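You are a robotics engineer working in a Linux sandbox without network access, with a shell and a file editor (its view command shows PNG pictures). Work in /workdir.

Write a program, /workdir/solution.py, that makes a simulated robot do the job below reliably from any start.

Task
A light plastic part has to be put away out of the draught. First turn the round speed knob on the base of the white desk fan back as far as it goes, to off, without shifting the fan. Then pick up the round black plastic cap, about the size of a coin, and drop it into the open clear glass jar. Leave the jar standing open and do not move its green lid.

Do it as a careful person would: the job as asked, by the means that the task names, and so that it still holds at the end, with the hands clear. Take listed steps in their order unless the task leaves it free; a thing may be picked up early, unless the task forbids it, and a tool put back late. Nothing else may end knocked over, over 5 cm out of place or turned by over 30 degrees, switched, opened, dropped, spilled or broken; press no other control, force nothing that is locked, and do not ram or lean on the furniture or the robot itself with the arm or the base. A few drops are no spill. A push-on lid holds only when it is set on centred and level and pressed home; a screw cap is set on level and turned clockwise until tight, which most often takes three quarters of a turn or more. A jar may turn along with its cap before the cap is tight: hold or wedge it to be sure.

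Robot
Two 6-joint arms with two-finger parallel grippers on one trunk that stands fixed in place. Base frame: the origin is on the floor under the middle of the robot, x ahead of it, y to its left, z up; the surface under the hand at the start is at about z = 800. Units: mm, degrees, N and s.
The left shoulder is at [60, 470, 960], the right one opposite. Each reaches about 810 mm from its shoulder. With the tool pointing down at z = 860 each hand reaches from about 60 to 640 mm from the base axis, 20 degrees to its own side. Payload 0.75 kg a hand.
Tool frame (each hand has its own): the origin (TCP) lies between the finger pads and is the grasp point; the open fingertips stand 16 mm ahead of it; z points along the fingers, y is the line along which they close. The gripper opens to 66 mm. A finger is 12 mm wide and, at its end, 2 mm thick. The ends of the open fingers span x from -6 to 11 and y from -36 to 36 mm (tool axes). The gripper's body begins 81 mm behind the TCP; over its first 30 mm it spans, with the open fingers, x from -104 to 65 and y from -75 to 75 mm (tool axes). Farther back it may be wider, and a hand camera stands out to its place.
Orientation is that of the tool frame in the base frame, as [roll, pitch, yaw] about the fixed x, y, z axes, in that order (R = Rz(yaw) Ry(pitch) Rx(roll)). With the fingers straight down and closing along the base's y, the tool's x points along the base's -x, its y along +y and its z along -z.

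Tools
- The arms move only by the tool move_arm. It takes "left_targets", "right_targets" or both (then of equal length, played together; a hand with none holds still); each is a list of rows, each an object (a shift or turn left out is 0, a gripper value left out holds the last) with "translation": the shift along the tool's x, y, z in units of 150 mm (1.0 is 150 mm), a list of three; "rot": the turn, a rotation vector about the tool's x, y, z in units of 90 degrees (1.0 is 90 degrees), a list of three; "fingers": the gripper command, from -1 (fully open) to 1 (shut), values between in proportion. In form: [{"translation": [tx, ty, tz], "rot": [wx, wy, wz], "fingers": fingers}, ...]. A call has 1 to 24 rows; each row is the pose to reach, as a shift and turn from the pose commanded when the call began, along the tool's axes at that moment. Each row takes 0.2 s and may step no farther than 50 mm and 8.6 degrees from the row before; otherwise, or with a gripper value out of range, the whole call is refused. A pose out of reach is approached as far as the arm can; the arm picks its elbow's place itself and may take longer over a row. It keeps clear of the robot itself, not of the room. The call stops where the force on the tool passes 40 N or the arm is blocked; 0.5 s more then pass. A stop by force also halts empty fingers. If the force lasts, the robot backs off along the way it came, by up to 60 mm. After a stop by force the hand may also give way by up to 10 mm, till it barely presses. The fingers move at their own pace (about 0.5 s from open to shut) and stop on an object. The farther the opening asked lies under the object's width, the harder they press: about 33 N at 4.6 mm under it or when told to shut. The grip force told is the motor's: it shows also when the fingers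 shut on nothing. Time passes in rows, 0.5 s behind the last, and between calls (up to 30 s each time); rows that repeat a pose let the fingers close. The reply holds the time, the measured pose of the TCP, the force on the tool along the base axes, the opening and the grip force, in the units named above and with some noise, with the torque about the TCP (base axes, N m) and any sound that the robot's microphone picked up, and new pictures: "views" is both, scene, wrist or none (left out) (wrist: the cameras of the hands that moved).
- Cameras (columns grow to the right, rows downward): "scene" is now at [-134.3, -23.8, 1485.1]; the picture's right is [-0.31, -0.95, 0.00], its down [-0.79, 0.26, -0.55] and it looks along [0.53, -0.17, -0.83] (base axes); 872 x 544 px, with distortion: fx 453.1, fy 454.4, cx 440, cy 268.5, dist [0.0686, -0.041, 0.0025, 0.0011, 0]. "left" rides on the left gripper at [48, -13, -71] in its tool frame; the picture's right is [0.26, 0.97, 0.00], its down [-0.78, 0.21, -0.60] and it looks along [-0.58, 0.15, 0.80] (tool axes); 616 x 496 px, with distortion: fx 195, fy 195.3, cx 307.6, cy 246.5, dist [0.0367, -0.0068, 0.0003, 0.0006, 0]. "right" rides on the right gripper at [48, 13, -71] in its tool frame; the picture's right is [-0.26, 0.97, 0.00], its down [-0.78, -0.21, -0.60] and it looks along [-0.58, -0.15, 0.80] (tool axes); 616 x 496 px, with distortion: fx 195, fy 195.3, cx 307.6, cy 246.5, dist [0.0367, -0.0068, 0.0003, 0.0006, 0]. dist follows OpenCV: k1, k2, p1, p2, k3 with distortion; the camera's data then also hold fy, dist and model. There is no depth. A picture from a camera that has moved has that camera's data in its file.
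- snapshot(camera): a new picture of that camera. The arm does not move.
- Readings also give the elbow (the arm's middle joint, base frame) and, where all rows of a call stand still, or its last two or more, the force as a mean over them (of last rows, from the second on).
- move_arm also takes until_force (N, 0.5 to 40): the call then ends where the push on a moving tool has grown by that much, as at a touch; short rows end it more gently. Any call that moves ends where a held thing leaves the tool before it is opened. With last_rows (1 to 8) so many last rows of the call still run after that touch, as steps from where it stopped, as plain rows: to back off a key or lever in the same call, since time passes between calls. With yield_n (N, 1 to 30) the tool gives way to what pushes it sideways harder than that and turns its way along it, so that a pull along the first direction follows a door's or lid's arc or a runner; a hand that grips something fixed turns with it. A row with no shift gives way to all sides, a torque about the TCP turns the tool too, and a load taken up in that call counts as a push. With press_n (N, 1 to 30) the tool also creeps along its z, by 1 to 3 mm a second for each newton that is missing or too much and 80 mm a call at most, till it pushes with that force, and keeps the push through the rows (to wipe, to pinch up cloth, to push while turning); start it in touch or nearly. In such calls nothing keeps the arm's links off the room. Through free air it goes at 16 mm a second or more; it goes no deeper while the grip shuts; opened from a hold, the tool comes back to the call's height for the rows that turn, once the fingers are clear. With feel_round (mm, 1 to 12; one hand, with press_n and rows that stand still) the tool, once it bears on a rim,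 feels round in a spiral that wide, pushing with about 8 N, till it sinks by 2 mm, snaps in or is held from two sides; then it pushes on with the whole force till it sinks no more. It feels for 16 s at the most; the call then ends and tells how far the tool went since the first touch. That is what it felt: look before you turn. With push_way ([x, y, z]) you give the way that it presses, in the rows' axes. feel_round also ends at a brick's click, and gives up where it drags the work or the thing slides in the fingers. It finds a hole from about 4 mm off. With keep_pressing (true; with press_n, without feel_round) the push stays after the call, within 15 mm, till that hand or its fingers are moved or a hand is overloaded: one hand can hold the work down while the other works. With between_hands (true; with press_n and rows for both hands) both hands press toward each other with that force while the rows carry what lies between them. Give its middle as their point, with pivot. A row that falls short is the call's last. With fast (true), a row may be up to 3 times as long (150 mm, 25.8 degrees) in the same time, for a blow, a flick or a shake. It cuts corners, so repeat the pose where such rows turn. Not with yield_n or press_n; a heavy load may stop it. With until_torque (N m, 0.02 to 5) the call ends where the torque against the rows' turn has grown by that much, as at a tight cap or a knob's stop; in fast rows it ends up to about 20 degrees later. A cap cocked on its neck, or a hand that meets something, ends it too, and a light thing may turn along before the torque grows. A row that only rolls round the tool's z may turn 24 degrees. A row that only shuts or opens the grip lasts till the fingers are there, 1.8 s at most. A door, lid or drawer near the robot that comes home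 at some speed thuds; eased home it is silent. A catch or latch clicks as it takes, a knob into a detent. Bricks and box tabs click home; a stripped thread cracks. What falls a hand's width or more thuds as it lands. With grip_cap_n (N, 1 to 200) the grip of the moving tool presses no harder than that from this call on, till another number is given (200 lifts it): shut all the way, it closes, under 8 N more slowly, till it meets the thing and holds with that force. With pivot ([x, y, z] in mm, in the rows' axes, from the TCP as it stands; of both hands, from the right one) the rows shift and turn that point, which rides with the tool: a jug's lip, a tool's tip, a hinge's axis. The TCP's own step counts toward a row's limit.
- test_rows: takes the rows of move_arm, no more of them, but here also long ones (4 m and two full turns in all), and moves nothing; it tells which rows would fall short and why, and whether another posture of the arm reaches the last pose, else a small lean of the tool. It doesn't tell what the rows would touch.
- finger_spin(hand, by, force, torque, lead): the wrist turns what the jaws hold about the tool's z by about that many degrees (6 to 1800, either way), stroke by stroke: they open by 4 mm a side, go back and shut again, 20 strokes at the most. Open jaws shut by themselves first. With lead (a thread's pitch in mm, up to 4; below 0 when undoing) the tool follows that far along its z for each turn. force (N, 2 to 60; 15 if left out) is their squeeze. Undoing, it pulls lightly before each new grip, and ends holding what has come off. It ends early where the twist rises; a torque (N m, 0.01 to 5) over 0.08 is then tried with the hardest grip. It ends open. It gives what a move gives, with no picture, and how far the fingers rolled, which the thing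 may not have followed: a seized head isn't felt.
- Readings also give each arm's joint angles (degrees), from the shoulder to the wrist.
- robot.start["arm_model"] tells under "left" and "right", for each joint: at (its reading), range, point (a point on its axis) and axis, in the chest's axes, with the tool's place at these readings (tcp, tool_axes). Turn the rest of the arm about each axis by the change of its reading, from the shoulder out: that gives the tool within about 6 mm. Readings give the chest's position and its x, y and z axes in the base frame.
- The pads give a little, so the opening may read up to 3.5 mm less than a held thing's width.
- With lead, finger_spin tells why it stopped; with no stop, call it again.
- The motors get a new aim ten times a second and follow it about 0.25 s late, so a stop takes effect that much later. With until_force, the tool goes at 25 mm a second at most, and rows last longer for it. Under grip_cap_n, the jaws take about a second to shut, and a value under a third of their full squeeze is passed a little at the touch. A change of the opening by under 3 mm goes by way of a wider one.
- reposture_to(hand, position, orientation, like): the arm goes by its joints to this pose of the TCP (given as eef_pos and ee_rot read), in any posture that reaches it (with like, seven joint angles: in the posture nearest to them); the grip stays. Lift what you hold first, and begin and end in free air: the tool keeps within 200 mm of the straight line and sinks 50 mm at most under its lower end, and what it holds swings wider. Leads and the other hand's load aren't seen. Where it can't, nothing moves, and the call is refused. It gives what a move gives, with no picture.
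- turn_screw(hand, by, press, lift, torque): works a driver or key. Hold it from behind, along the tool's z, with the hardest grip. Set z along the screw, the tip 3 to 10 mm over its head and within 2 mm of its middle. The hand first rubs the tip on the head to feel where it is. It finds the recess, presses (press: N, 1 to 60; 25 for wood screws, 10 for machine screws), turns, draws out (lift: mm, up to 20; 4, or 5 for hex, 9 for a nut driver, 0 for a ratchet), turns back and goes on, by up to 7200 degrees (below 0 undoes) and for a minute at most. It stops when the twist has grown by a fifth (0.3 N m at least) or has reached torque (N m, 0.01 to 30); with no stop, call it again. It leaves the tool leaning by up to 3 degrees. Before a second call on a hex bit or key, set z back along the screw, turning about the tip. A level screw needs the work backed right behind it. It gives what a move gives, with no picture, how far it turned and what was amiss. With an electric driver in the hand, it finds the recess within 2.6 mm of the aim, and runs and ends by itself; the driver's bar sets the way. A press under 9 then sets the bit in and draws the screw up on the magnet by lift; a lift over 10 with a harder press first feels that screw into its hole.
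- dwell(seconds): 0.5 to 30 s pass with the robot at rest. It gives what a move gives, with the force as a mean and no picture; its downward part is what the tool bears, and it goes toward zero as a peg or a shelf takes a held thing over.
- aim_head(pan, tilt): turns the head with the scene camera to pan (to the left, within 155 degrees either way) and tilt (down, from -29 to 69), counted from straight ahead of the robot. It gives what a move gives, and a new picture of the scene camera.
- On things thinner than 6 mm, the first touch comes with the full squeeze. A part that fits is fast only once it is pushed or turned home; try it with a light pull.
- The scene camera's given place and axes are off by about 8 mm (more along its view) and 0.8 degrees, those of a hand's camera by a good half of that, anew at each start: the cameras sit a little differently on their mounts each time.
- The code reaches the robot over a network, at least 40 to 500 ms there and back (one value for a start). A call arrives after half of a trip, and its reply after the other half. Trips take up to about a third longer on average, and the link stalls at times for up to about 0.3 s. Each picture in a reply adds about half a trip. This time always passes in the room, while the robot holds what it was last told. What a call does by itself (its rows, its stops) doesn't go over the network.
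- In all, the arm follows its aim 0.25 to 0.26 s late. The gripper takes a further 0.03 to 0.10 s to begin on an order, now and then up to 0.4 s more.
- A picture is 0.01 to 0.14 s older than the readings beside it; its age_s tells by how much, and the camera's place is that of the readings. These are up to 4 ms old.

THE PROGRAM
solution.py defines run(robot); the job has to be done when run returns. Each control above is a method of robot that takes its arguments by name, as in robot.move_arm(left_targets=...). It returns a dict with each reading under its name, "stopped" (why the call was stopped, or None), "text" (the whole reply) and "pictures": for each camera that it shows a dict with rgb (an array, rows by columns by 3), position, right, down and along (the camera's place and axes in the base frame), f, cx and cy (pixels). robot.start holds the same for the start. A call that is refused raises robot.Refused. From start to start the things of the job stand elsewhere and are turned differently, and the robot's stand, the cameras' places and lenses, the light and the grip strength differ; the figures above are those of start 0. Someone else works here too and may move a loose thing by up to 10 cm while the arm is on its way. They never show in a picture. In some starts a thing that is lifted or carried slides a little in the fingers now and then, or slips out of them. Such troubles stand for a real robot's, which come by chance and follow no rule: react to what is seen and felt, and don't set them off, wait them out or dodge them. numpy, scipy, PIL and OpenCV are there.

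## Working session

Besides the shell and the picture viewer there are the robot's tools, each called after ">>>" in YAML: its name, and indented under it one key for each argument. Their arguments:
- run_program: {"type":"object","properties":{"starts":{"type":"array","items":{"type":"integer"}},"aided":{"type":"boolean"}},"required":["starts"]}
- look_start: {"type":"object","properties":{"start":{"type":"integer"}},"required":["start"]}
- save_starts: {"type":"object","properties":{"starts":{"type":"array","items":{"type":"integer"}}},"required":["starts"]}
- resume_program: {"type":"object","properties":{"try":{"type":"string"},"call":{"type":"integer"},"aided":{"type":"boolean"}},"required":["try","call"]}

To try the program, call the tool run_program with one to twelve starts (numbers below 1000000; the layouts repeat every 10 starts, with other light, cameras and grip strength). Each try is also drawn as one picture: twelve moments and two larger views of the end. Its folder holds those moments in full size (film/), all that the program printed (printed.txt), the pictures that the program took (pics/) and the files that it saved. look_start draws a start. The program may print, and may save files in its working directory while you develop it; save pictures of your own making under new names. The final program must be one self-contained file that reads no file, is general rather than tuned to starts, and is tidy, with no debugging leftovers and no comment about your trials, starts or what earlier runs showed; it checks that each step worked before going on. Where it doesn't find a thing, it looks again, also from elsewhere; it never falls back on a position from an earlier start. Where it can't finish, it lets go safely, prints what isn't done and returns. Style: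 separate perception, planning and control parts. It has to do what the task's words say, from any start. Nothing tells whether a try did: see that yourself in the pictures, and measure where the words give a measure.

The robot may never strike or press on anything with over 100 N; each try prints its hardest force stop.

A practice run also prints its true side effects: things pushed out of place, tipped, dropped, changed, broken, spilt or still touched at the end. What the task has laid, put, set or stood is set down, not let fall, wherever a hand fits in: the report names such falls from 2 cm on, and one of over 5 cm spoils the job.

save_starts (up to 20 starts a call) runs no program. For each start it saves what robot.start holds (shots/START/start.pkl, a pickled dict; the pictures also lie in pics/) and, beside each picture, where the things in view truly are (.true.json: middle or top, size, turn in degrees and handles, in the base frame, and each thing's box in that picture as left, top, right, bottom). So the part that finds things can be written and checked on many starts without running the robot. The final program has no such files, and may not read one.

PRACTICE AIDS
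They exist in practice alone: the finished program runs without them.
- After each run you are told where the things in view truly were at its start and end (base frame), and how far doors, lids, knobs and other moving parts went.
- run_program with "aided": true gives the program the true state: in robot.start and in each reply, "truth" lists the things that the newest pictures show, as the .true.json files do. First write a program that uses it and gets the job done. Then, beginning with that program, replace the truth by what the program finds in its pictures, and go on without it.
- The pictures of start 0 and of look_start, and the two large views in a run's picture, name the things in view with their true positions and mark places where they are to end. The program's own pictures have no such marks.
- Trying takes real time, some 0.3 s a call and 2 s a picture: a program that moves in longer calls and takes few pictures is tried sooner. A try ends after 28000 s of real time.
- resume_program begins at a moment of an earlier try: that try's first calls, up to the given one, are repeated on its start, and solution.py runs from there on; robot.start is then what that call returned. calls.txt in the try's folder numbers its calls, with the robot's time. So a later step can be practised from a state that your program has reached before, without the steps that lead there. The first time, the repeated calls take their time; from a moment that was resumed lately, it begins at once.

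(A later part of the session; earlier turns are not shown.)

```bash
cd /workdir/dev; cat mk.sh; wc -l p1.py p2.py p3.py; cat p3.py
```

```text
#!/bin/bash
cd /workdir/dev; cat p1.py p2.py p3.py > sol.py
if [ "$1" = final ]; then cp sol.py ../solution.py; else cat sol.py wrap.py > ../solution.py; fi
python -m py_compile ../solution.py && rm -rf ../__pycache__
  499 p1.py
  360 p2.py
  497 p3.py
 1356 total


# ======================================================================================
# Control
# ======================================================================================

class Arm:
    """Moves one arm in the frame of its own readings."""

    MOST_ROWS, LONGEST_ROW = 24, 33.0

    def __init__(self, robot, side):
        self.robot, self.side, self.reply = robot, side, robot.start
        self.aim = self.reading()

    def reading(self):
        """The TCP's place and axes."""
        angles = self.reply[f"{self.side}_ee_rot"]
        return (np.array(self.reply[f"{self.side}_eef_pos"], float),
                Rotation.from_euler("xyz", angles, degrees=True).as_matrix())

    @property
    def opening(self):
        return float(self.reply[f"{self.side}_grip_width"])

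    def _send(self, frames, opening=None, **options):
        place, axes = self.aim
        rows = [{"translation": ((p - place) @ axes / 150).tolist(),
                 "rot": (turn_vector(axes.T @ a) / 90).tolist()} for p, a in frames]
        if opening is not None:
            rows[-1]["fingers"] = float(np.clip(1 - 2 * opening / FULL_OPENING, -1, 1))
        self.reply = self.robot.move_arm(**{f"{self.side}_targets": rows}, **options)
        self.aim = frames[-1]
        if self.reply["stopped"] or "out of reach" in self.reply["text"]:
            self.aim = self.reading()
            raise NotDone(f"a move ended early ({self.reply['stopped'] or 'out of reach'})")

    def follow(self, frames):
        """Command (place, axes) frames on straight legs."""
        rows = subdivide([self.aim] + frames, self.LONGEST_ROW)
        for first in range(0, len(rows), self.MOST_ROWS):
            self._send(rows[first:first + self.MOST_ROWS])


class RightArm(Arm):
    """The working arm.  Friction holds a joint while its command is within a band round it, so
    the command is led to the band's edge to move the joint, and back inside to rest it."""

    BAND_MIDDLE = np.array([0.0, -0.85, 0.2, 0.0, 0.0, 0.0])
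    HALF_BAND = np.array([0.2, 1.0, 0.35, 0.25, 0.3, 0.25])
    LEAST_CHANGE = np.array([0.05, 0.1, 0.1, 0.15, 0.15, 0.3])

    def __init__(self, robot):
        super().__init__(robot, "right")
        self.middle = self.BAND_MIDDLE.copy()
        self.edge = np.zeros(6)     # the edge of its band to which each joint was last led

    def _joints_and_lead(self):
        """The joints and the command's lead on them; the bands shift so as to hold that lead."""
        joints = joints_of(*self.reading())
        lead = np.clip(joints_of(*self.aim) - joints, self.BAND_MIDDLE - self.HALF_BAND - 1.5,
                       self.BAND_MIDDLE + self.HALF_BAND + 1.5)
        self.middle = np.clip(self.middle, lead - self.HALF_BAND, lead + self.HALF_BAND)
        return joints, lead

    def _resting(self):
        """The command, drawn back from the edges so that the joints do not creep on."""
        back, self.edge = 0.5 * self.edge * self.HALF_BAND, np.zeros(6)
        return frame_of(joints_of(*self.aim) - back) if back.any() else self.aim

    def lead(self, frames, step):
        joints, lead = self._joints_and_lead()
        commands = []
        for frame in subdivide([self.reading()] + frames, step):
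            wanted = joints_of(*frame)
            change = wanted - joints
            moving = np.abs(change) > self.LEAST_CHANGE
            self.middle += (self.BAND_MIDDLE - self.middle) * np.minimum(np.abs(change) / 10, 1)
            self.edge = np.where(moving, np.sign(change), self.edge)
            lead = np.where(moving, self.middle + self.edge * self.HALF_BAND, lead)
            joints = np.where(moving, wanted, joints)
            commands.append(frame_of(wanted + lead))
        self.follow(commands)

    def set_fingers(self, opening, **options):
        self._send([self._resting()] * 2, opening, **options)

    def picture(self):
        self._send([self._resting()], views="wrist")
        return self.reply["pictures"][self.side]


class GuidedHand:
    """The right hand, steered in the bench map's frame with the help of its camera."""

    def __init__(self, arm, bench):
        self.arm, self.bench = arm, bench
        self.offset, self.twist = np.zeros(3), np.eye(3)    # from the readings to the truth
        self.mount = HAND_CAMERA - TIP
        self.finger_views = []
        self.ever_located = False
        self.located = False

    def frame(self):
        """The true tip point and tool axes."""
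        place, axes = self.arm.reading()
        return place + axes @ TIP + self.offset, self.twist @ axes

    def pose(self):
        return pose_of(*self.frame())

    def miss(self, pose):
        return self.frame()[0] - pose[:3]

    def look(self, calibrate=False):
        """Take a picture, locate it on the bench and so learn where the hand truly is."""
        view = View(self.arm.picture())
        read_place, read_axes = self.arm.reading()
        mount_axes = read_axes.T @ view.axes
        if calibrate:
            self.finger_views = self.finger_views[:6] + [(view, self.arm.opening)]
            self.mount = measure_mount(self.finger_views, mount_axes)
        hide_fingers(view, self.arm.opening, self.mount, mount_axes)
        tip, axes = self.frame()
        view.place, view.axes = tip + axes @ self.mount, axes @ mount_axes
        self.located = self.bench.locate(view, level_map=not self.ever_located)
        if self.located:
            self.ever_located = True
            axes = view.axes @ mount_axes.T
            self.twist = axes @ read_axes.T
            self.offset = view.place - axes @ self.mount - read_place - read_axes @ TIP
        return view

    def move(self, poses, step=30.0):
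        axes = self.twist.T @ tool_axes(np.array(poses))
        self.arm.lead([(p[:3] - self.offset - a @ TIP, a) for p, a in zip(poses, axes)], step)

    def settle(self, pose, tolerance):
        """Go to a pose close by, again and again till the fingertips are there.  The tolerance
        is one number, or one for each of the tool's axes."""
        for _ in range(5):
            if np.linalg.norm(self.miss(pose) @ tool_axes(pose) / tolerance) > 1:
                self.move([pose], 12.0)


class Pilot:
    """Keeps the picture of the world up to date and takes the hand through it."""

    def __init__(self, robot):
        self.robot = robot
        self.left, self.arm = Arm(robot, "left"), RightArm(robot)
        self.hand = self.world = None
        self.jar_in_sight = False

    def clear_the_view(self):
        """Draw both hands back, above the tall things, to their own sides."""
        upright = tool_axes(make_pose(np.zeros(3), 0, 0))
        place = self.left.reading()[0]
        if place[1] < 400:
            self.left.follow([(np.array([230, place[1] + 90, 1130]), upright),
                              (np.array([240, 470, 1170]), upright)])
        place = self.arm.reading()[0]
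        self.arm.follow([(np.array([210, place[1], min(place[2], 1150)]), upright),
                         (np.array([200, -400, 1100]), upright)])
        self.arm.set_fingers(FULL_OPENING)

    def survey(self):
        """Map the bench, find the fan and the jar, and measure the hand's own errors."""
        self.clear_the_view()
        for pan, tilt in ((-10, 52), (-30, 48), (15, 48), (-10, 35)):
            self.robot.aim_head(pan=pan, tilt=tilt)
            scene = self._head_view()
            fan = find_fan(scene)
            if fan is not None:
                break
        else:
            raise NotDone("the fan is not to be seen")
        self.hand = GuidedHand(self.arm, BenchMap(scene))
        self.world = World(fan, find_jar(scene), find_clutter(scene), doubt=30.0)
        for pose in viewpoints(self.world, self.world.in_front_of_fan(), self.hand.pose(), 5):
            self.travel(pose, guided=False)
            self.hand.look(calibrate=True)
            if self.hand.located:
                break
        else:
            raise NotDone("the hand camera does not recognise the bench")
        self.world = World(find_fan(scene) or fan, find_jar(scene), find_clutter(scene))
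        self.arm.set_fingers(KNOB_OPENING)
        self.look(calibrate=True)
        if self.world.jar is None:
            self.search_jar(self.world.in_front_of_fan())

    def _head_view(self):
        return View(self.robot.snapshot(camera="scene")["pictures"]["scene"])

    def look_from_head(self):
        view, scene = self._head_view(), self.hand.bench.scene
        view.place, view.axes = scene.place, scene.axes
        return view

    def note_jar(self, view):
        known = self.world.jar
        jar = find_jar(view, BENCH_AREA if known is None else area_round(known, 180))
        self.jar_in_sight = jar is not None
        if self.jar_in_sight:
            self.world.jar = jar
        return jar

    def confirm_jar(self, jar):
        """Give up a plan that was made for the jar at this place if it stands there no more."""
        if jar is not None and level_distance(jar, self.world.jar) > 12:
            raise NotDone("the jar has been moved")

    def look(self, calibrate=False):
        """A view of the hand camera; the jar is kept track of, by the head if need be."""
        view = self.hand.look(calibrate)
        self.world.arm_offset = self.hand.offset
        if self.note_jar(view) is None:
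            self.note_jar(self.look_from_head())
        return view

    def search(self, spot, near, count):
        """Look from one place after another till `spot` finds its thing in a view."""
        for pose in viewpoints(self.world, near, self.hand.pose(), count):
            self.travel(pose)
            found = spot(self.look())
            if found is not None:
                return found
        return None

    def search_jar(self, near):
        if self.search(self.note_jar, near, 7) is None:
            raise NotDone("the jar is not to be seen")

    def travel(self, goal, guided=True):
        """Go to a pose round the obstacles; the tighter or lower the way, the more often look."""
        opening, jar = self.arm.opening, self.world.jar
        path = plan_path(self.world, self.hand.pose(), goal, opening)
        poses = np.vstack([np.linspace(a, b, int(pose_distance(a, b) / 22) + 2)[1:]
                           for a, b in zip(path, path[1:])])
        while True:
            fingers, body, strain = self.world.assess(poses, opening)
            room = np.minimum(fingers, body)
            blind = np.maximum(12 * (room - 6), 40)
            blind = np.where(depth_below_rim(poses) > 0, np.minimum(blind, 70), blind)
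            unsure = np.flatnonzero(guided & (pose_distance(poses, self.hand.pose()) > blind))
            count = max(unsure[0], 1) if len(unsure) else len(poses)
            leg, poses = poses[:count], poses[count:]
            easy = room[:count].min() > 20 and strain[:count].max() < 0.8
            self.hand.move(leg, 30 if easy else 12)
            self.hand.settle(leg[-1], max(room[count - 1] / 4, 3))
            if not len(poses):
                return
            self.look()
            self.confirm_jar(jar)

    def withdraw(self):
        """Bring the hand up and clear of everything."""
        poses = high_poses(self.world)
        self.travel(poses[np.argmin(pose_distance(poses, self.hand.pose()) - 2 * poses[:, 2])])


class FanStep:
    """Turns the knob anticlockwise in short strokes till it stays behind at its stop."""

    GRIP = 7.0          # N: the fingers slip on the knob before the fan turns
    OVERRUN = 10.0      # how far the fingers go on past the knob's stop

    def __init__(self, pilot):
        self.pilot, self.hand, self.arm, self.world = pilot, pilot.hand, pilot.arm, pilot.world
        self.fan = pilot.world.fan
        self.first_place = None

    def shift(self):
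        return level_distance(self.fan.knob, self.first_place)

    def read_knob(self, reach=8.0, calibrate=False):
        """Look at the knob, note its place and tell how far it is from off."""
        for wider in (1, 2):
            found = measure_knob(self.pilot.look(calibrate), self.fan.knob, reach * wider)
            if found:
                self.fan.knob, pointer = found
                if self.first_place is None:
                    self.first_place = self.fan.knob
                return self.fan.angle_to_off(pointer)
        raise NotDone("the fan's knob is not to be seen")

    def centre(self, yaw, lean):
        """Bring the open fingers evenly round the knob, and tell how far it is from off."""
        for _ in range(4):
            self.hand.settle(knob_pose(self.fan, yaw, lean), (2.2, 1.2, 2.2))
            angle = self.read_knob()
            miss = np.abs(self.hand.miss(knob_pose(self.fan, yaw, lean)) @ self.hand.frame()[1])
            if np.all(miss < [2.5, 1.3, 2.5]):
                break
        if miss.max() > 4:
            raise NotDone("the fingers do not come to lie round the knob")
        return angle

    def swing(self, yaw, to_yaw, lean):
        yaws = np.linspace(yaw, to_yaw, int(abs(to_yaw - yaw) / 4) + 2)[1:]
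        poses = knob_pose(self.fan, yaws, lean)
        if self.world.clearance(poses, KNOB_OPENING).min() < -3:
            raise NotDone("the jar has come into the hand's way")
        self.hand.move(poses, 20)

    def stroke(self, yaw, turn, lean):
        self.arm.set_fingers(0, grip_cap_n=self.GRIP)
        if not 25 < self.arm.opening < 36:
            raise NotDone("the fingers did not shut on the knob")
        self.swing(yaw, yaw + turn, lean)
        self.arm.set_fingers(KNOB_OPENING)

    def attempt(self):
        self.arm.set_fingers(KNOB_OPENING)
        self.pilot.travel(plan_approach(self.world))
        self.read_knob(reach=15, calibrate=True)
        yaw, longest, lean = plan_strokes(self.world)
        self.pilot.travel(knob_pose(self.fan, yaw, lean, back=2), guided=False)
        for _ in range(int(130 / longest) + 4):
            before = self.centre(yaw, lean)
            turn = min(longest, max(before, 0) + self.OVERRUN)
            self.stroke(yaw, turn, lean)
            after = self.read_knob()
            if after < 8 and abs(before - after) < 3:
                break
            self.swing(yaw + turn, yaw, lean)
        else:
            raise NotDone("the knob does not go to its stop")
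        self.pilot.travel(plan_approach(self.world), guided=False)
        if self.read_knob() > after + 3:
            raise NotDone("the knob has not stayed at its stop")


class CapStep:
    """Finds the cap, picks it up, drops it into the jar and looks that it lies there."""

    TOUCH, GRIP = 5.0, 20.0     # N: the fingers close gently, so as not to flick the cap away

    def __init__(self, pilot):
        self.pilot, self.hand, self.arm, self.world = pilot, pilot.hand, pilot.arm, pilot.world
        self.doubted = []       # places where the cap seemed to be and was not
        self.misses = 0         # after a grip on nothing the next one goes deeper
        self.grasp = None       # the pose in which it was picked up
        self.held = None        # where it lies in the fingers, while they hold it
        self.cap = self.world.in_front_of_fan()     # where it is thought to be
        self.spot(self.hand.bench.scene)

    def sightings(self, view, reach):
        return [cap for cap in find_caps(view, self.cap, reach, self.doubted)
                if self.world.in_the_open(cap, view.place)]

    def spot(self, view):
        """Note the cap's place if the view shows it within reach, and give a plan to grip it."""
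        for cap in self.sightings(view, 260)[:3]:
            plan = plan_grasp(self.world, cap, self.hand.pose())
            if plan is not None:
                self.cap = cap
                return plan
        return None

    def holding(self):
        """Whether the cap is in the fingers; if it has just left them, note where."""
        if self.held is not None and not 5 < self.arm.opening < 23:
            self.held, self.cap = None, self.hand.frame()[0]
        return self.held is not None

    def check_hold(self):
        if not self.holding():
            raise NotDone("the cap is not in the fingers")

    def confirm_cap(self, jar, must_show):
        """Look that the cap and the jar have not gone elsewhere, and tell where the cap is."""
        expected, seen = self.cap, self.sightings(self.pilot.look(), 130)
        cap = seen[0] if seen else expected
        if level_distance(cap, expected) > 12 or (must_show and not seen):
            self.doubted.append(expected)
            self.cap = cap
            raise NotDone("the cap is not where it was seen")
        self.pilot.confirm_jar(jar)
        return cap

    def pick(self, yaw, lean, top):
        """Come down on the cap by stages, looking at each, then grip it and lift it."""
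        self.arm.set_fingers(CAP_OPENING)
        jar = self.world.jar
        self.pilot.travel(raised(grasp_pose(self.cap, yaw, lean), top))
        for height in (min(top, 55.0), 15.0):       # its place is taken from the steeper views
            self.cap = self.confirm_cap(jar, must_show=True)
            self.grasp = raised(grasp_pose(self.cap, yaw, lean), -1.5 * min(self.misses, 2))
            self.hand.settle(raised(self.grasp, height), 1.5 + height / 6)
        for _ in range(4):
            self.confirm_cap(jar, must_show=False)
            if np.all(np.abs(self.hand.miss(self.grasp) + UP) < [2, 2, 2.8]):
                break
            self.hand.settle(self.grasp, 1.8)
        for force in (self.TOUCH, self.GRIP):
            self.arm.set_fingers(0, grip_cap_n=force)
        tip, axes = self.hand.frame()
        self.held = (self.cap - tip) @ axes * [1, 0, 1]
        if not self.holding():
            self.doubted.append(self.cap)
            self.misses += 1
            raise NotDone("the fingers did not shut on the cap")
        self.hand.settle(raised(self.grasp, top), 8.0)

    def drop(self):
        """Bring the cap over the middle of the jar's mouth by stages and let it go."""
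        self.check_hold()
        jar, held = self.world.jar, self.held
        pose = plan_release(self.world, held, self.hand.pose())
        self.pilot.travel(raised(pose, 35))
        for height in (12.0, 0.0, 0.0, 0.0, 0.0):
            self.pilot.look()
            self.check_hold()
            if not self.pilot.jar_in_sight:
                self.pilot.search_jar(jar)
                raise NotDone("the jar was lost from sight")
            self.pilot.confirm_jar(jar)
            pose = release_pose(self.world.jar, held, *pose[3:])
            if np.all(np.abs(self.hand.miss(pose) - 1.5 * UP) < [3.5, 3.5, 5.5]):
                break
            self.hand.settle(raised(pose, height), 3.5)
        else:
            raise NotDone("the cap does not come to hang over the jar's mouth")
        self.held, self.cap = None, self.world.jar
        self.arm.set_fingers(RELEASE_OPENING)
        self.hand.move([raised(pose, 30)], 15)

    def in_jar(self):
        """Look down into the jar for the cap."""
        jar = self.world.jar
        self.pilot.travel(plan_peering(self.world, self.hand.pose()))
        self.arm.set_fingers(CAP_OPENING)
        view = self.pilot.look()
        self.pilot.confirm_jar(jar)
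        return self.pilot.jar_in_sight and cap_lies_in(view, self.world.jar)

    def attempt(self):
        if not self.holding():
            if level_distance(self.cap, self.world.jar) < JAR_RADIUS + 5 and self.in_jar():
                return
            plan = self.pilot.search(self.spot, self.cap, 8)
            if plan is None:
                if self.grasp is not None and self.in_jar():
                    return
                self.doubted, self.cap = [], self.world.in_front_of_fan()
                raise NotDone("the cap is not to be seen within reach")
            self.pick(*plan)
        self.drop()
        if not self.in_jar():
            raise NotDone("the cap is not to be seen in the jar")

    def put_back(self):
        """Set the cap down where it was picked up, if it is still in the fingers."""
        if self.holding():
            self.pilot.travel(raised(self.grasp, 20))
            self.hand.settle(raised(self.grasp, 1), 2.0)
            self.arm.set_fingers(RELEASE_OPENING)


def persist(step, attempts):
    """Try a step till it works, the attempts are used up or the same trouble keeps coming."""
    troubles = []
    while True:
        try:
            return step()
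        except NotDone as trouble:
            troubles.append(str(trouble))
            if len(troubles) == attempts or troubles[-4:] == troubles[-1:] * 4:
                raise
            print(f"Trying again, because {trouble}.")


def run(robot):
    pilot = Pilot(robot)
    to_do = ["the fan is not turned off", "the cap is not seen in the jar"]
    let_go = []
    try:
        persist(pilot.survey, 3)
        fan_step = FanStep(pilot)
        let_go = [lambda: pilot.arm.set_fingers(KNOB_OPENING), pilot.withdraw]
        persist(fan_step.attempt, 6)
        to_do.pop(0)
        print(f"The knob is at its stop, {fan_step.shift():.0f} mm from where it was first seen.")
        cap_step = CapStep(pilot)
        let_go = [cap_step.put_back, pilot.withdraw]
        persist(cap_step.attempt, 12)
        to_do.pop(0)
        print("The cap lies in the jar.")
    except (NotDone, robot.Refused) as trouble:
        print(f"Not done: {' and '.join(to_do)}, because {trouble}.")
    for step in let_go:
        try:
            persist(step, 3)
        except (NotDone, robot.Refused) as trouble:
            print(f"Not done: the hand is not free and clear, because {trouble}.")
```

```bash
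cd /workdir/dev; cat p1.py
```

```text
"""Turn the desk fan off at its knob, then drop the black cap into the glass jar.

The arm's readings are some millimetres and degrees off, so the hand is steered by sight:
every picture of the hand camera is matched against the wood grain of the bench, and the
camera's place on the hand is measured from the outline of the fingers.  Units: mm, degrees.
"""
from dataclasses import dataclass

import cv2
import numpy as np
from scipy import ndimage
from scipy.optimize import least_squares
from scipy.spatial.transform import Rotation

# ======================================================================================
# Sizes of the things and of the robot
# ======================================================================================

TABLE_Z = 800.0
BENCH_AREA = (150, 760, -560, 360)      # x from, x to, y from, y to

FAN_BASE_RADIUS = 105.0
KNOB_OFFSET = 65.0                      # from the middle of the base toward the fan's front
KNOB_RINGS = ((16.1, 36.0), (15.4, 50.4))   # radius, height over the bench
KNOB_FIN = (14.9, 3.9, 50.4, 62.7)      # half length, half width, foot and top over the bench
KNOB_HEIGHT, POINTER_HEIGHT = 48.0, 64.3

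JAR_RADIUS, JAR_HEIGHT, JAR_FLOOR = 32.0, 88.0, 4.0
JAR_RING_RADIUS, JAR_RING_HEIGHT = 26.3, 73.5   # the green ring under the thread
CAP_RADIUS, CAP_HEIGHT = 9.0, 10.0

TIP = np.array([3.0, 0.0, 16.0])        # the point between the fingertips, in tool axes
HAND_CAMERA = np.array([48.0, 13.0, -71.0])
HAND_CAMERA_AXES = np.array([[-0.26, 0.97, 0.0], [-0.78, -0.21, -0.6], [-0.58, -0.15, 0.8]]).T
FULL_OPENING = 66.0
SHOULDER = np.array([60.0, -470.0, 960.0])
UPPER_ARM, FOREARM, HAND_LENGTH = 305.9, 300.0, 199.7
UP = np.array([0.0, 0.0, 1.0])


class NotDone(Exception):
    """A step of the job cannot be finished."""


def wrap(angle):
    return (angle + 180.0) % 360.0 - 180.0


def direction(azimuth):
    """Level unit vectors at these azimuths."""
    a = np.radians(azimuth)
    return np.stack([np.cos(a), np.sin(a), np.zeros_like(a)], -1)


def azimuth_of(vector):
    return np.degrees(np.arctan2(vector[..., 1], vector[..., 0]))


def at_height(point, height):
    return np.array([point[0], point[1], TABLE_Z + height])


def circle(centre, radius, height, count=48):
    return at_height(centre, height) + radius * direction(np.arange(count) * 360.0 / count)


def level_distance(a, b):
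    return np.linalg.norm(np.asarray(a)[..., :2] - np.asarray(b)[..., :2], axis=-1)


def turn_matrix(rotation_vector):
    return Rotation.from_rotvec(rotation_vector, degrees=True).as_matrix()


def turn_vector(matrix):
    return Rotation.from_matrix(matrix).as_rotvec(degrees=True)


# ======================================================================================
# Perception
# ======================================================================================

class View:
    """A picture with its camera: `axes` (right, down, along as columns) and `place`."""

    def __init__(self, picture):
        self.rgb = np.asarray(picture["rgb"], np.float32)
        self.focal = np.array([picture["f"], picture.get("fy", picture["f"])], float)
        self.centre = np.array([picture["cx"], picture["cy"]], float)
        self.distortion = np.array(picture.get("dist", np.zeros(5)), float)
        axes = np.column_stack([picture["right"], picture["down"], picture["along"]])
        self.axes = Rotation.from_matrix(axes).as_matrix()
        self.place = np.array(picture["position"], float)
        self.free = np.zeros(self.rgb.shape[:2], np.float32)    # 1 where the room shows
        self.free[2:-2, 2:-2] = 1.0

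    def pixels(self, local):
        """Pixels of points given in the camera's own axes."""
        xy = np.clip(local[..., :2] / np.maximum(local[..., 2:], 1e-3), -50, 50)
        x, y = xy[..., 0], xy[..., 1]
        k1, k2, p1, p2, k3 = self.distortion
        limit = 1.1 * np.sum((self.centre / self.focal) ** 2)
        inside = x * x + y * y < limit
        r2 = np.minimum(x * x + y * y, limit)
        gain = 1 + r2 * (k1 + r2 * (k2 + r2 * k3))
        u = x * gain + inside * (2 * p1 * x * y + p2 * (r2 + 2 * x * x))
        v = y * gain + inside * (p1 * (r2 + 2 * y * y) + 2 * p2 * x * y)
        return np.stack([u, v], -1) * self.focal + self.centre

    def project(self, points):
        return self.pixels((np.asarray(points) - self.place) @ self.axes)

    def flatten(self, image, grid):
        """Resample an image of this view on a grid of points."""
        uv = self.project(grid).astype(np.float32)
        return cv2.remap(image.astype(np.float32), uv, None, cv2.INTER_LINEAR,
                         borderMode=cv2.BORDER_REPLICATE)

    def sees(self, points):
        return sample(self.free, self.project(points)) > 0.5


def sample(image, uv):
    return ndimage.map_coordinates(image, [uv[..., 1], uv[..., 0]], order=1, mode="nearest")


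def blur(image, sigma):
    return cv2.GaussianBlur(image.astype(np.float32), (0, 0), sigma)


def level_grid(area, height, step=1.0):
    x, y = np.meshgrid(np.arange(area[0], area[1], step), np.arange(area[2], area[3], step),
                       indexing="ij")
    return np.dstack([x, y, np.full(x.shape, TABLE_Z + height)])


def area_round(point, reach):
    return point[0] - reach, point[0] + reach, point[1] - reach, point[1] + reach


def ring_mean(image, inner, outer, step=1.0, toward=0.0, spread=180.0):
    """Mean of a flattened image over a ring, or a sector of it, round every cell."""
    n = int(outer / step) + 1
    offsets = np.moveaxis(np.mgrid[-n:n + 1, -n:n + 1], 0, -1) * step
    radius = np.linalg.norm(offsets, axis=-1)
    kernel = (radius >= inner) & (radius <= outer)
    kernel &= np.abs(wrap(azimuth_of(offsets) - toward)) <= spread
    return cv2.filter2D(image.astype(np.float32), -1, (kernel / kernel.sum()).astype(np.float32))


def peak(score, grid):
    cell = np.unravel_index(np.argmax(score), score.shape)
    return grid[cell].copy(), float(score[cell])


def best_shift(score_of, dimensions, reach, count=15):
    """The shift within `reach` that scores highest on a lattice, and its score."""
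    ticks = [np.linspace(-reach, reach, count)] * dimensions + [[0.0]] * (3 - dimensions)
    shifts = np.stack(np.meshgrid(*ticks), -1).reshape(-1, 3)
    return peak(score_of(shifts[:, None, :]), shifts)


def hit_table(origin, rays):
    return origin + rays * (TABLE_Z - origin[2]) / rays[:, 2:]


# ---- where a camera is --------------------------------------------------------------

def wood_mask(view):
    red, green, blue = np.moveaxis(blur(view.rgb, 2.0) + 4, -1, 0)
    mask = ((red > 1.22 * blue) & (red > 1.13 * green) & (red < 2.6 * green)).astype(np.uint8)
    mask = cv2.morphologyEx(mask, cv2.MORPH_OPEN, np.ones((5, 5), np.uint8))
    return cv2.morphologyEx(mask, cv2.MORPH_CLOSE, np.ones((11, 11), np.uint8)) * view.free


class BenchMap:
    """The bench's wood grain as the scene camera saw it; other views are located on it."""

    CELL = 2.0
    HALF_PATCH = 12
    FEWEST_MATCHES = 12

    def __init__(self, scene):
        self.scene = scene
        self.fine_grid = level_grid(BENCH_AREA, 0.0, self.CELL / 2)
        self.grid = self._halve(self.fine_grid)
        self.grain = self._grain(scene)[0]

    @staticmethod
    def _halve(image):
        return cv2.resize(image, None, fx=0.5, fy=0.5, interpolation=cv2.INTER_AREA)

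    def _grain(self, view):
        tone = np.log(view.rgb @ [0.5, 0.35, 0.15] + 10)
        flat = self._halve(view.flatten(np.dstack([tone, wood_mask(view)]), self.fine_grid))
        wood = cv2.erode((flat[..., 1] > 0.9).astype(np.float32), np.ones((3, 3), np.uint8))
        fine, coarse = (blur(flat[..., 0] * wood, s) / (blur(wood, s) + 1e-4) for s in (0.8, 5))
        return (fine - coarse) * wood, wood

    def _matches(self, view, search, tolerance):
        """Patches of grain: where the view puts them and where the map has them."""
        grain, wood = self._grain(view)
        half = self.HALF_PATCH
        cover = cv2.blur(wood, (2 * half + 1, 2 * half + 1))
        seen, mapped = [], []
        for i, j in np.argwhere(cover[half:-half:8, half:-half:8] > 0.7) * 8 + half:
            top, left = max(0, i - half - search), max(0, j - half - search)
            window = self.grain[top:i + half + search + 1, left:j + half + search + 1]
            patch = grain[i - half:i + half + 1, j - half:j + half + 1]
            fit = cv2.matchTemplate(window, patch, cv2.TM_CCOEFF_NORMED)
            a, b = np.unravel_index(fit.argmax(), fit.shape)
            if fit[a, b] < 0.4 or a in (0, fit.shape[0] - 1) or b in (0, fit.shape[1] - 1):
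                continue
            rest = [0.5 * (before - after) / min(before - 2 * here + after, -1e-6)
                    for before, here, after in (fit[a - 1:a + 2, b], fit[a, b - 1:b + 2])]
            seen.append(self.grid[i, j])
            mapped.append(self.grid[top + half + a, left + half + b]
                          + self.CELL * np.append(rest, 0))
        seen, mapped = np.reshape(seen, (-1, 3)), np.reshape(mapped, (-1, 3))
        if len(seen) < self.FEWEST_MATCHES:
            return seen, mapped
        agree = cv2.findHomography(seen[:, :2], mapped[:, :2], cv2.RANSAC, tolerance,
                                   maxIters=4000)[1].ravel() > 0
        return seen[agree], mapped[agree]

    def locate(self, view, level_map=False):
        """Correct the view's camera pose, and with `level_map` the map's own tilt too.

        Returns False, with the view as it was, if too little grain is recognised.
        """
        scene, given = self.scene, (view.axes, view.place)
        for search, tolerance in ((30, 5.0), (5, 2.0), (3, 1.2)):
            seen, mapped = self._matches(view, search, tolerance)
            if len(seen) < self.FEWEST_MATCHES:
                view.axes, view.place = given
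                return False
            rays, map_rays = seen - view.place, mapped - scene.place
            weight = 200 / np.maximum(np.linalg.norm(rays, axis=1, keepdims=True), 200)

            def misfit(x):
                here = hit_table(view.place + x[:3], rays @ turn_matrix(x[3:6]).T)
                there = hit_table(scene.place, map_rays @ turn_matrix([*x[6:], 0]).T)
                return np.concatenate([((here - there)[:, :2] * weight).ravel(),
                                       x[:6] * 0.02, x[6:] * (0.3 if level_map else 1e3)])

            x = least_squares(misfit, np.zeros(8), loss="soft_l1").x
            view.place, view.axes = view.place + x[:3], turn_matrix(x[3:6]) @ view.axes
            if level_map:
                scene.axes = turn_matrix([*x[6:], 0]) @ scene.axes
                self.grain = self._grain(scene)[0]
        return True


# ---- the fingers --------------------------------------------------------------------

def finger_corners(opening, side, length):
    """The outline of a finger's end as its camera sees it, from the tip point in tool axes."""
    inner = opening / 2 + 0.75
    corners = np.array([(-4.5 - 0.166 * length, inner, -length),
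                        (-4.5, inner, 0), (4.5, inner, 0), (4.5, inner + 4.2, 0),
                        (4.5 + 0.213 * length, inner + 4.2 + 0.394 * length, -length)])
    return corners * [1, side, 1]


def hide_fingers(view, opening, mount, mount_axes):
    """Mark the fingers in a hand view as not showing the room."""
    for side in (-1, 1):
        corners = view.pixels((finger_corners(opening, side, 30) - mount) @ mount_axes)
        corners[0] += 15 * (corners[0] - corners[1])
        corners[4] += 15 * (corners[4] - corners[3])
        cv2.fillPoly(view.free, [corners.round().astype(np.int32)], 0.0)
    view.free = cv2.erode(view.free, np.ones((5, 5), np.uint8))


def measure_mount(samples, mount_axes):
    """The hand camera's place from the tip point, from (view, opening) pairs."""
    mount = HAND_CAMERA - TIP
    for reach, count, gap in ((15.0, 21, 2.5), (2.0, 9, 1.2), (0.5, 7, 1.2)):
        def contrast(shifts):
            total = 0.0
            for view, opening in samples:
                tone = np.log(blur(view.rgb.max(-1), 0.8 * gap) + 30)
                for side in (-1, 1):
                    corners = finger_corners(opening, side, 30)
                    for k, n in ((0, 15), (1, 9), (3, 15)):
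                        edge = np.linspace(corners[k], corners[k + 1], n)
                        uv = view.pixels((edge - mount - shifts) @ mount_axes)
                        middle = (uv[:, 1:] + uv[:, :-1]) / 2
                        out = np.diff(uv, axis=1)[..., ::-1] * [side, -side]
                        out *= gap / np.linalg.norm(out, axis=-1, keepdims=True)
                        step = sample(tone, middle + out) - sample(tone, middle - out)
                        total = total + np.arcsinh(step / 0.15).sum(-1)
            return total
        mount = mount + best_shift(contrast, 3, reach, count)[0]
    return mount


# ---- outlines of things -------------------------------------------------------------

def silhouette(view, parts):
    """Pixels along the joint outline of convex parts, with their outward normals."""
    hulls = [cv2.convexHull(view.project(part).astype(np.float32))[:, 0] for part in parts]
    points, normals = [], []
    for hull in hulls:
        loop = np.vstack([hull, hull[:1]])
        along = np.append(0, np.cumsum(np.linalg.norm(np.diff(loop, axis=0), axis=1)))
        even = np.column_stack([np.interp(np.linspace(0, along[-1], 61), along, c) for c in loop.T])
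        for a, b in zip(even, even[1:]):
            middle = tuple((a + b) / 2)
            if all(cv2.pointPolygonTest(h, middle, False) < 0 for h in hulls if h is not hull):
                points.append(middle)
                normals.append((b - a)[::-1] * [1, -1] / (np.linalg.norm(b - a) + 1e-9))
    return np.array(points), np.array(normals)


def fit_outline(view, tone, parts, reach):
    """The level shift that lays the parts' outline on steps from low tone inside to high
    tone outside, and the strength of those steps."""
    anchor = np.vstack(parts).mean(0)
    pixel = np.linalg.norm(anchor - view.place) / view.focal[0]
    total = np.zeros(3)
    for span in (reach, reach / 6, reach / 30):
        gap = max(1.2, span / 8 / pixel)
        smooth = blur(tone, 0.6 * gap)
        points, normals = silhouette(view, [part + total for part in parts])

        def contrast(shifts):
            uv = points + view.project(anchor + total + shifts) - view.project(anchor + total)
            step = sample(smooth, uv + gap * normals) - sample(smooth, uv - gap * normals)
            return np.mean(np.arcsinh(step / 0.1) * sample(view.free, uv), -1)

        shift, strength = best_shift(contrast, 2, span, 21)
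        total = total + shift
    return total, strength


# ---- the fan ------------------------------------------------------------------------

@dataclass
class Fan:
    knob: np.ndarray    # on the knob's axis
    heading: float      # the azimuth that it blows toward

    def angle_to_off(self, pointer):
        """How far the knob has to go anticlockwise; the 0 mark lies toward the column."""
        return wrap(self.heading + 180.0 - pointer)


def find_fan(view):
    """The fan is a white disc of the base's size with a grey knob off its middle."""
    whiteness = view.rgb.min(-1) * view.free
    grid = level_grid((150, 900, -750, 500), 6.0, 3.0)
    flat = view.flatten(whiteness, grid)
    white = flat > 0.45 * np.percentile(whiteness, 99)
    base, roundness = peak(ring_mean(white, 80, 99, 3.0) - ring_mean(white, 113, 130, 3.0), grid)
    if roundness < 0.75:
        return None
    whiteness = whiteness / np.median(flat[level_distance(grid, base) < 95])
    rim = np.vstack([circle(base, FAN_BASE_RADIUS, height) for height in (1.0, 10.0)])
    base = base + fit_outline(view, -whiteness, [rim], 12.0)[0]

    grid = level_grid(area_round(base, 120), KNOB_HEIGHT)
    flat = view.flatten(whiteness, grid)
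    plinth = ring_mean(flat, 22, 30)
    likely = (np.abs(level_distance(grid, base) - KNOB_OFFSET) < 12) & (plinth > 0.75)
    knob, contrast = peak((plinth - ring_mean(flat, 0, 17)) * likely, grid)
    if contrast < 0.2:
        return None
    knob = fit_knob(view, np.log(view.rgb.mean(-1) + 30), knob, 10.0)
    return Fan(knob, float(azimuth_of(knob - base)))


def knob_parts(knob, pointer):
    body = np.vstack([circle(knob, radius, height) for radius, height in KNOB_RINGS])
    length, width, foot, top = KNOB_FIN
    fin = [at_height(knob, height) + a * direction(pointer) + b * direction(pointer + 90)
           for a in (-length, length) for b in (-width, width) for height in (foot, top)]
    return [body, np.array(fin)]


def fit_knob(view, tone, knob, reach):
    fits = [fit_outline(view, tone, knob_parts(knob, fin), reach) for fin in range(0, 180, 15)]
    return knob + max(fits, key=lambda fit: fit[1])[0]


def measure_knob(view, knob, reach):
    """The knob's place and the azimuth of its white pointer in a close view, or None."""
    tone = np.log(view.rgb.mean(-1) + 30)
    knob = fit_knob(view, tone, knob, reach)
    angles = np.arange(0.0, 360.0, 0.5)
    for _ in range(2):
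        mark = at_height(knob, POINTER_HEIGHT) + np.arange(6, 14)[:, None, None] * direction(angles)
        left, on, right = (sample(tone, view.project(mark + side * direction(angles + 90)))
                           for side in (-2.4, 0.0, 2.4))
        stripe = np.mean(on - np.maximum(left, right), 0)
        pointer, clarity = peak(ndimage.gaussian_filter1d(stripe, 4, mode="wrap"), angles)
        shift, strength = fit_outline(view, tone, knob_parts(knob, pointer), 2.0)
        knob = knob + shift
    return (knob, float(pointer)) if strength > 0.4 and clarity > 0.08 else None


# ---- the jar ------------------------------------------------------------------------

def find_jar(view, area=BENCH_AREA):
    """The jar's place, from the thin green ring round its neck (the lid is a full disc).
    The ring's shape can be told only where the view looks down on it."""
    red, green, blue = np.moveaxis(blur(view.rgb, 0.6), -1, 0)
    greenness = np.clip((green - (0.7 * red + 0.3 * blue)) / (green + 30), -0.03, 0.2)

    def ring_score(area, step):
        grid = level_grid(area, JAR_RING_HEIGHT, step)
        flat, free = view.flatten(greenness, grid), view.flatten(view.free, grid)
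        total, shown = 0.0, 0.0
        for toward in range(0, 360, 30):
            inside, on, outside = (
                ring_mean(flat, JAR_RING_RADIUS + a, JAR_RING_RADIUS + b, step, toward, 15)
                for a, b in ((-9, -5), (-1.6, 1.6), (5, 9)))
            visible = ring_mean(free, JAR_RING_RADIUS - 3, JAR_RING_RADIUS + 3, step, toward, 15)
            total = total + np.tanh((on - np.maximum(inside, outside)) / 0.08) * visible
            shown = shown + visible
        return peak(total / np.maximum(shown, 8), grid)

    jar, score = ring_score(area, 1.5)
    steep = view.place[2] - jar[2] > 0.55 * level_distance(jar, view.place)
    return ring_score(area_round(jar, 42), 0.4)[0] if score > 0.36 and steep else None


# ---- the cap ------------------------------------------------------------------------

def colour_hole(view, area):
    """Per cell: how much less red a cap-sized disc is than the wood all round it."""
    redness = view.rgb[..., 0] - view.rgb[..., 1]
    wood = wood_mask(view)
    floor = 1.0 + 0.1 * np.sum(redness * wood) / max(wood.sum(), 1.0)
    flat = view.flatten(redness, level_grid(area, 0.6 * CAP_HEIGHT))
    around = [ring_mean(flat, 12, 17, 1.0, toward, 22.5) for toward in range(0, 360, 45)]
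    inside = ring_mean(flat, 0, CAP_RADIUS - 2)
    return np.log((np.sort(around, 0)[:5].clip(0) + floor) / (inside.clip(0) + floor)).mean(0)


def round_rim(view, area, height):
    """Per cell: how well the edges round it follow a circle of the cap's size."""
    tone = np.log(blur(view.rgb.mean(-1), 0.6) + 15)
    slope_x, slope_y = np.gradient(blur(view.flatten(tone, level_grid(area, height)), 0.8))
    votes = []
    for x, y, _ in direction(np.arange(0.0, 360.0, 15.0)).astype(np.float32):
        facing = np.abs(slope_x * x + slope_y * y) - np.abs(slope_x * y - slope_y * x)
        on_rim = [cv2.warpAffine(facing, np.array([[1, 0, -r * y], [0, 1, -r * x]]),
                                 facing.shape[::-1]) for r in CAP_RADIUS + np.array([-2, -0.5, 1])]
        votes.append(np.arcsinh(np.mean(on_rim, 0) / 0.02))
    return np.mean(votes, 0)


def find_caps(view, near, reach, doubted):
    """Places on the bench that look like the cap, the likeliest first.  It may glint or lie
    on its side, so less likeness is asked for the nearer a place is to where it should be."""
    area = area_round(near, reach)
    grid = level_grid(area, CAP_HEIGHT / 2)
    hole = colour_hole(view, area)
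    likeness = hole + round_rim(view, area, CAP_HEIGHT - 0.5)
    likely = (hole > 0.17) & (likeness == ndimage.maximum_filter(likeness, 25))
    likely &= ring_mean(view.flatten(view.free, grid), 0, CAP_RADIUS + 3) > 0.9
    places, away = grid[likely], level_distance(grid[likely], near)
    score = likeness[likely] + 0.5 * np.exp(-away / 60) - away / 600
    for place in doubted:
        score -= 0.4 * (level_distance(places, place) < 12)
    return [places[k] for k in np.argsort(-score) if score[k] > 1.55]


def cap_lies_in(view, jar):
    """Whether the cap shows on the jar's floor, in a view down through its mouth: as a dark
    disc, or, when it is on its side, by edges that run across the jar's own circles."""
    area, height = area_round(jar, 45), JAR_FLOOR + CAP_HEIGHT - 0.5
    grid = level_grid(area, height)
    away, around = level_distance(grid, jar), direction(azimuth_of(grid - jar) + 90)
    red, _, blue = np.moveaxis(view.flatten(np.log(blur(view.rgb, 0.6) + 15), grid), -1, 0)
    darkness = ring_mean(red, 11, 15) - ring_mean(red, 0, CAP_RADIUS - 2)
    across = np.sum(np.dstack(np.gradient(blur(blue, 0.5))) * around[..., :2], -1)
    across *= (away < 29) * cv2.erode(view.flatten(view.free, grid), np.ones((5, 5)))
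    edges = np.sqrt(ring_mean(across ** 2, 0, CAP_RADIUS + 2).clip(0))
    score = round_rim(view, area, height) + darkness.clip(0, 0.4) + 15 * edges
    return score[away < 21].max() > 2.05


def find_clutter(view):
    """A grid and the distance from each cell to white or green things lying on the bench."""
    step = 3.0
    grid = level_grid(BENCH_AREA, 12.0, step)
    red, green, blue = np.moveaxis(view.flatten(view.rgb, grid), -1, 0)
    white = blue > 0.35 * np.percentile(view.rgb[..., 2], 99)
    white, lid = (ndimage.binary_opening(mask, np.ones((9, 9)))
                  for mask in (white, green > 1.4 * red + 8))
    solid = white | ndimage.binary_dilation(lid, iterations=4)      # the lid's side is dark
    things, count = ndimage.label(solid)
    for thing in range(1, count + 1):
        solid |= ndimage.binary_closing(things == thing, np.ones((17, 17)))
    return grid, step * ndimage.distance_transform_edt(~solid)
```

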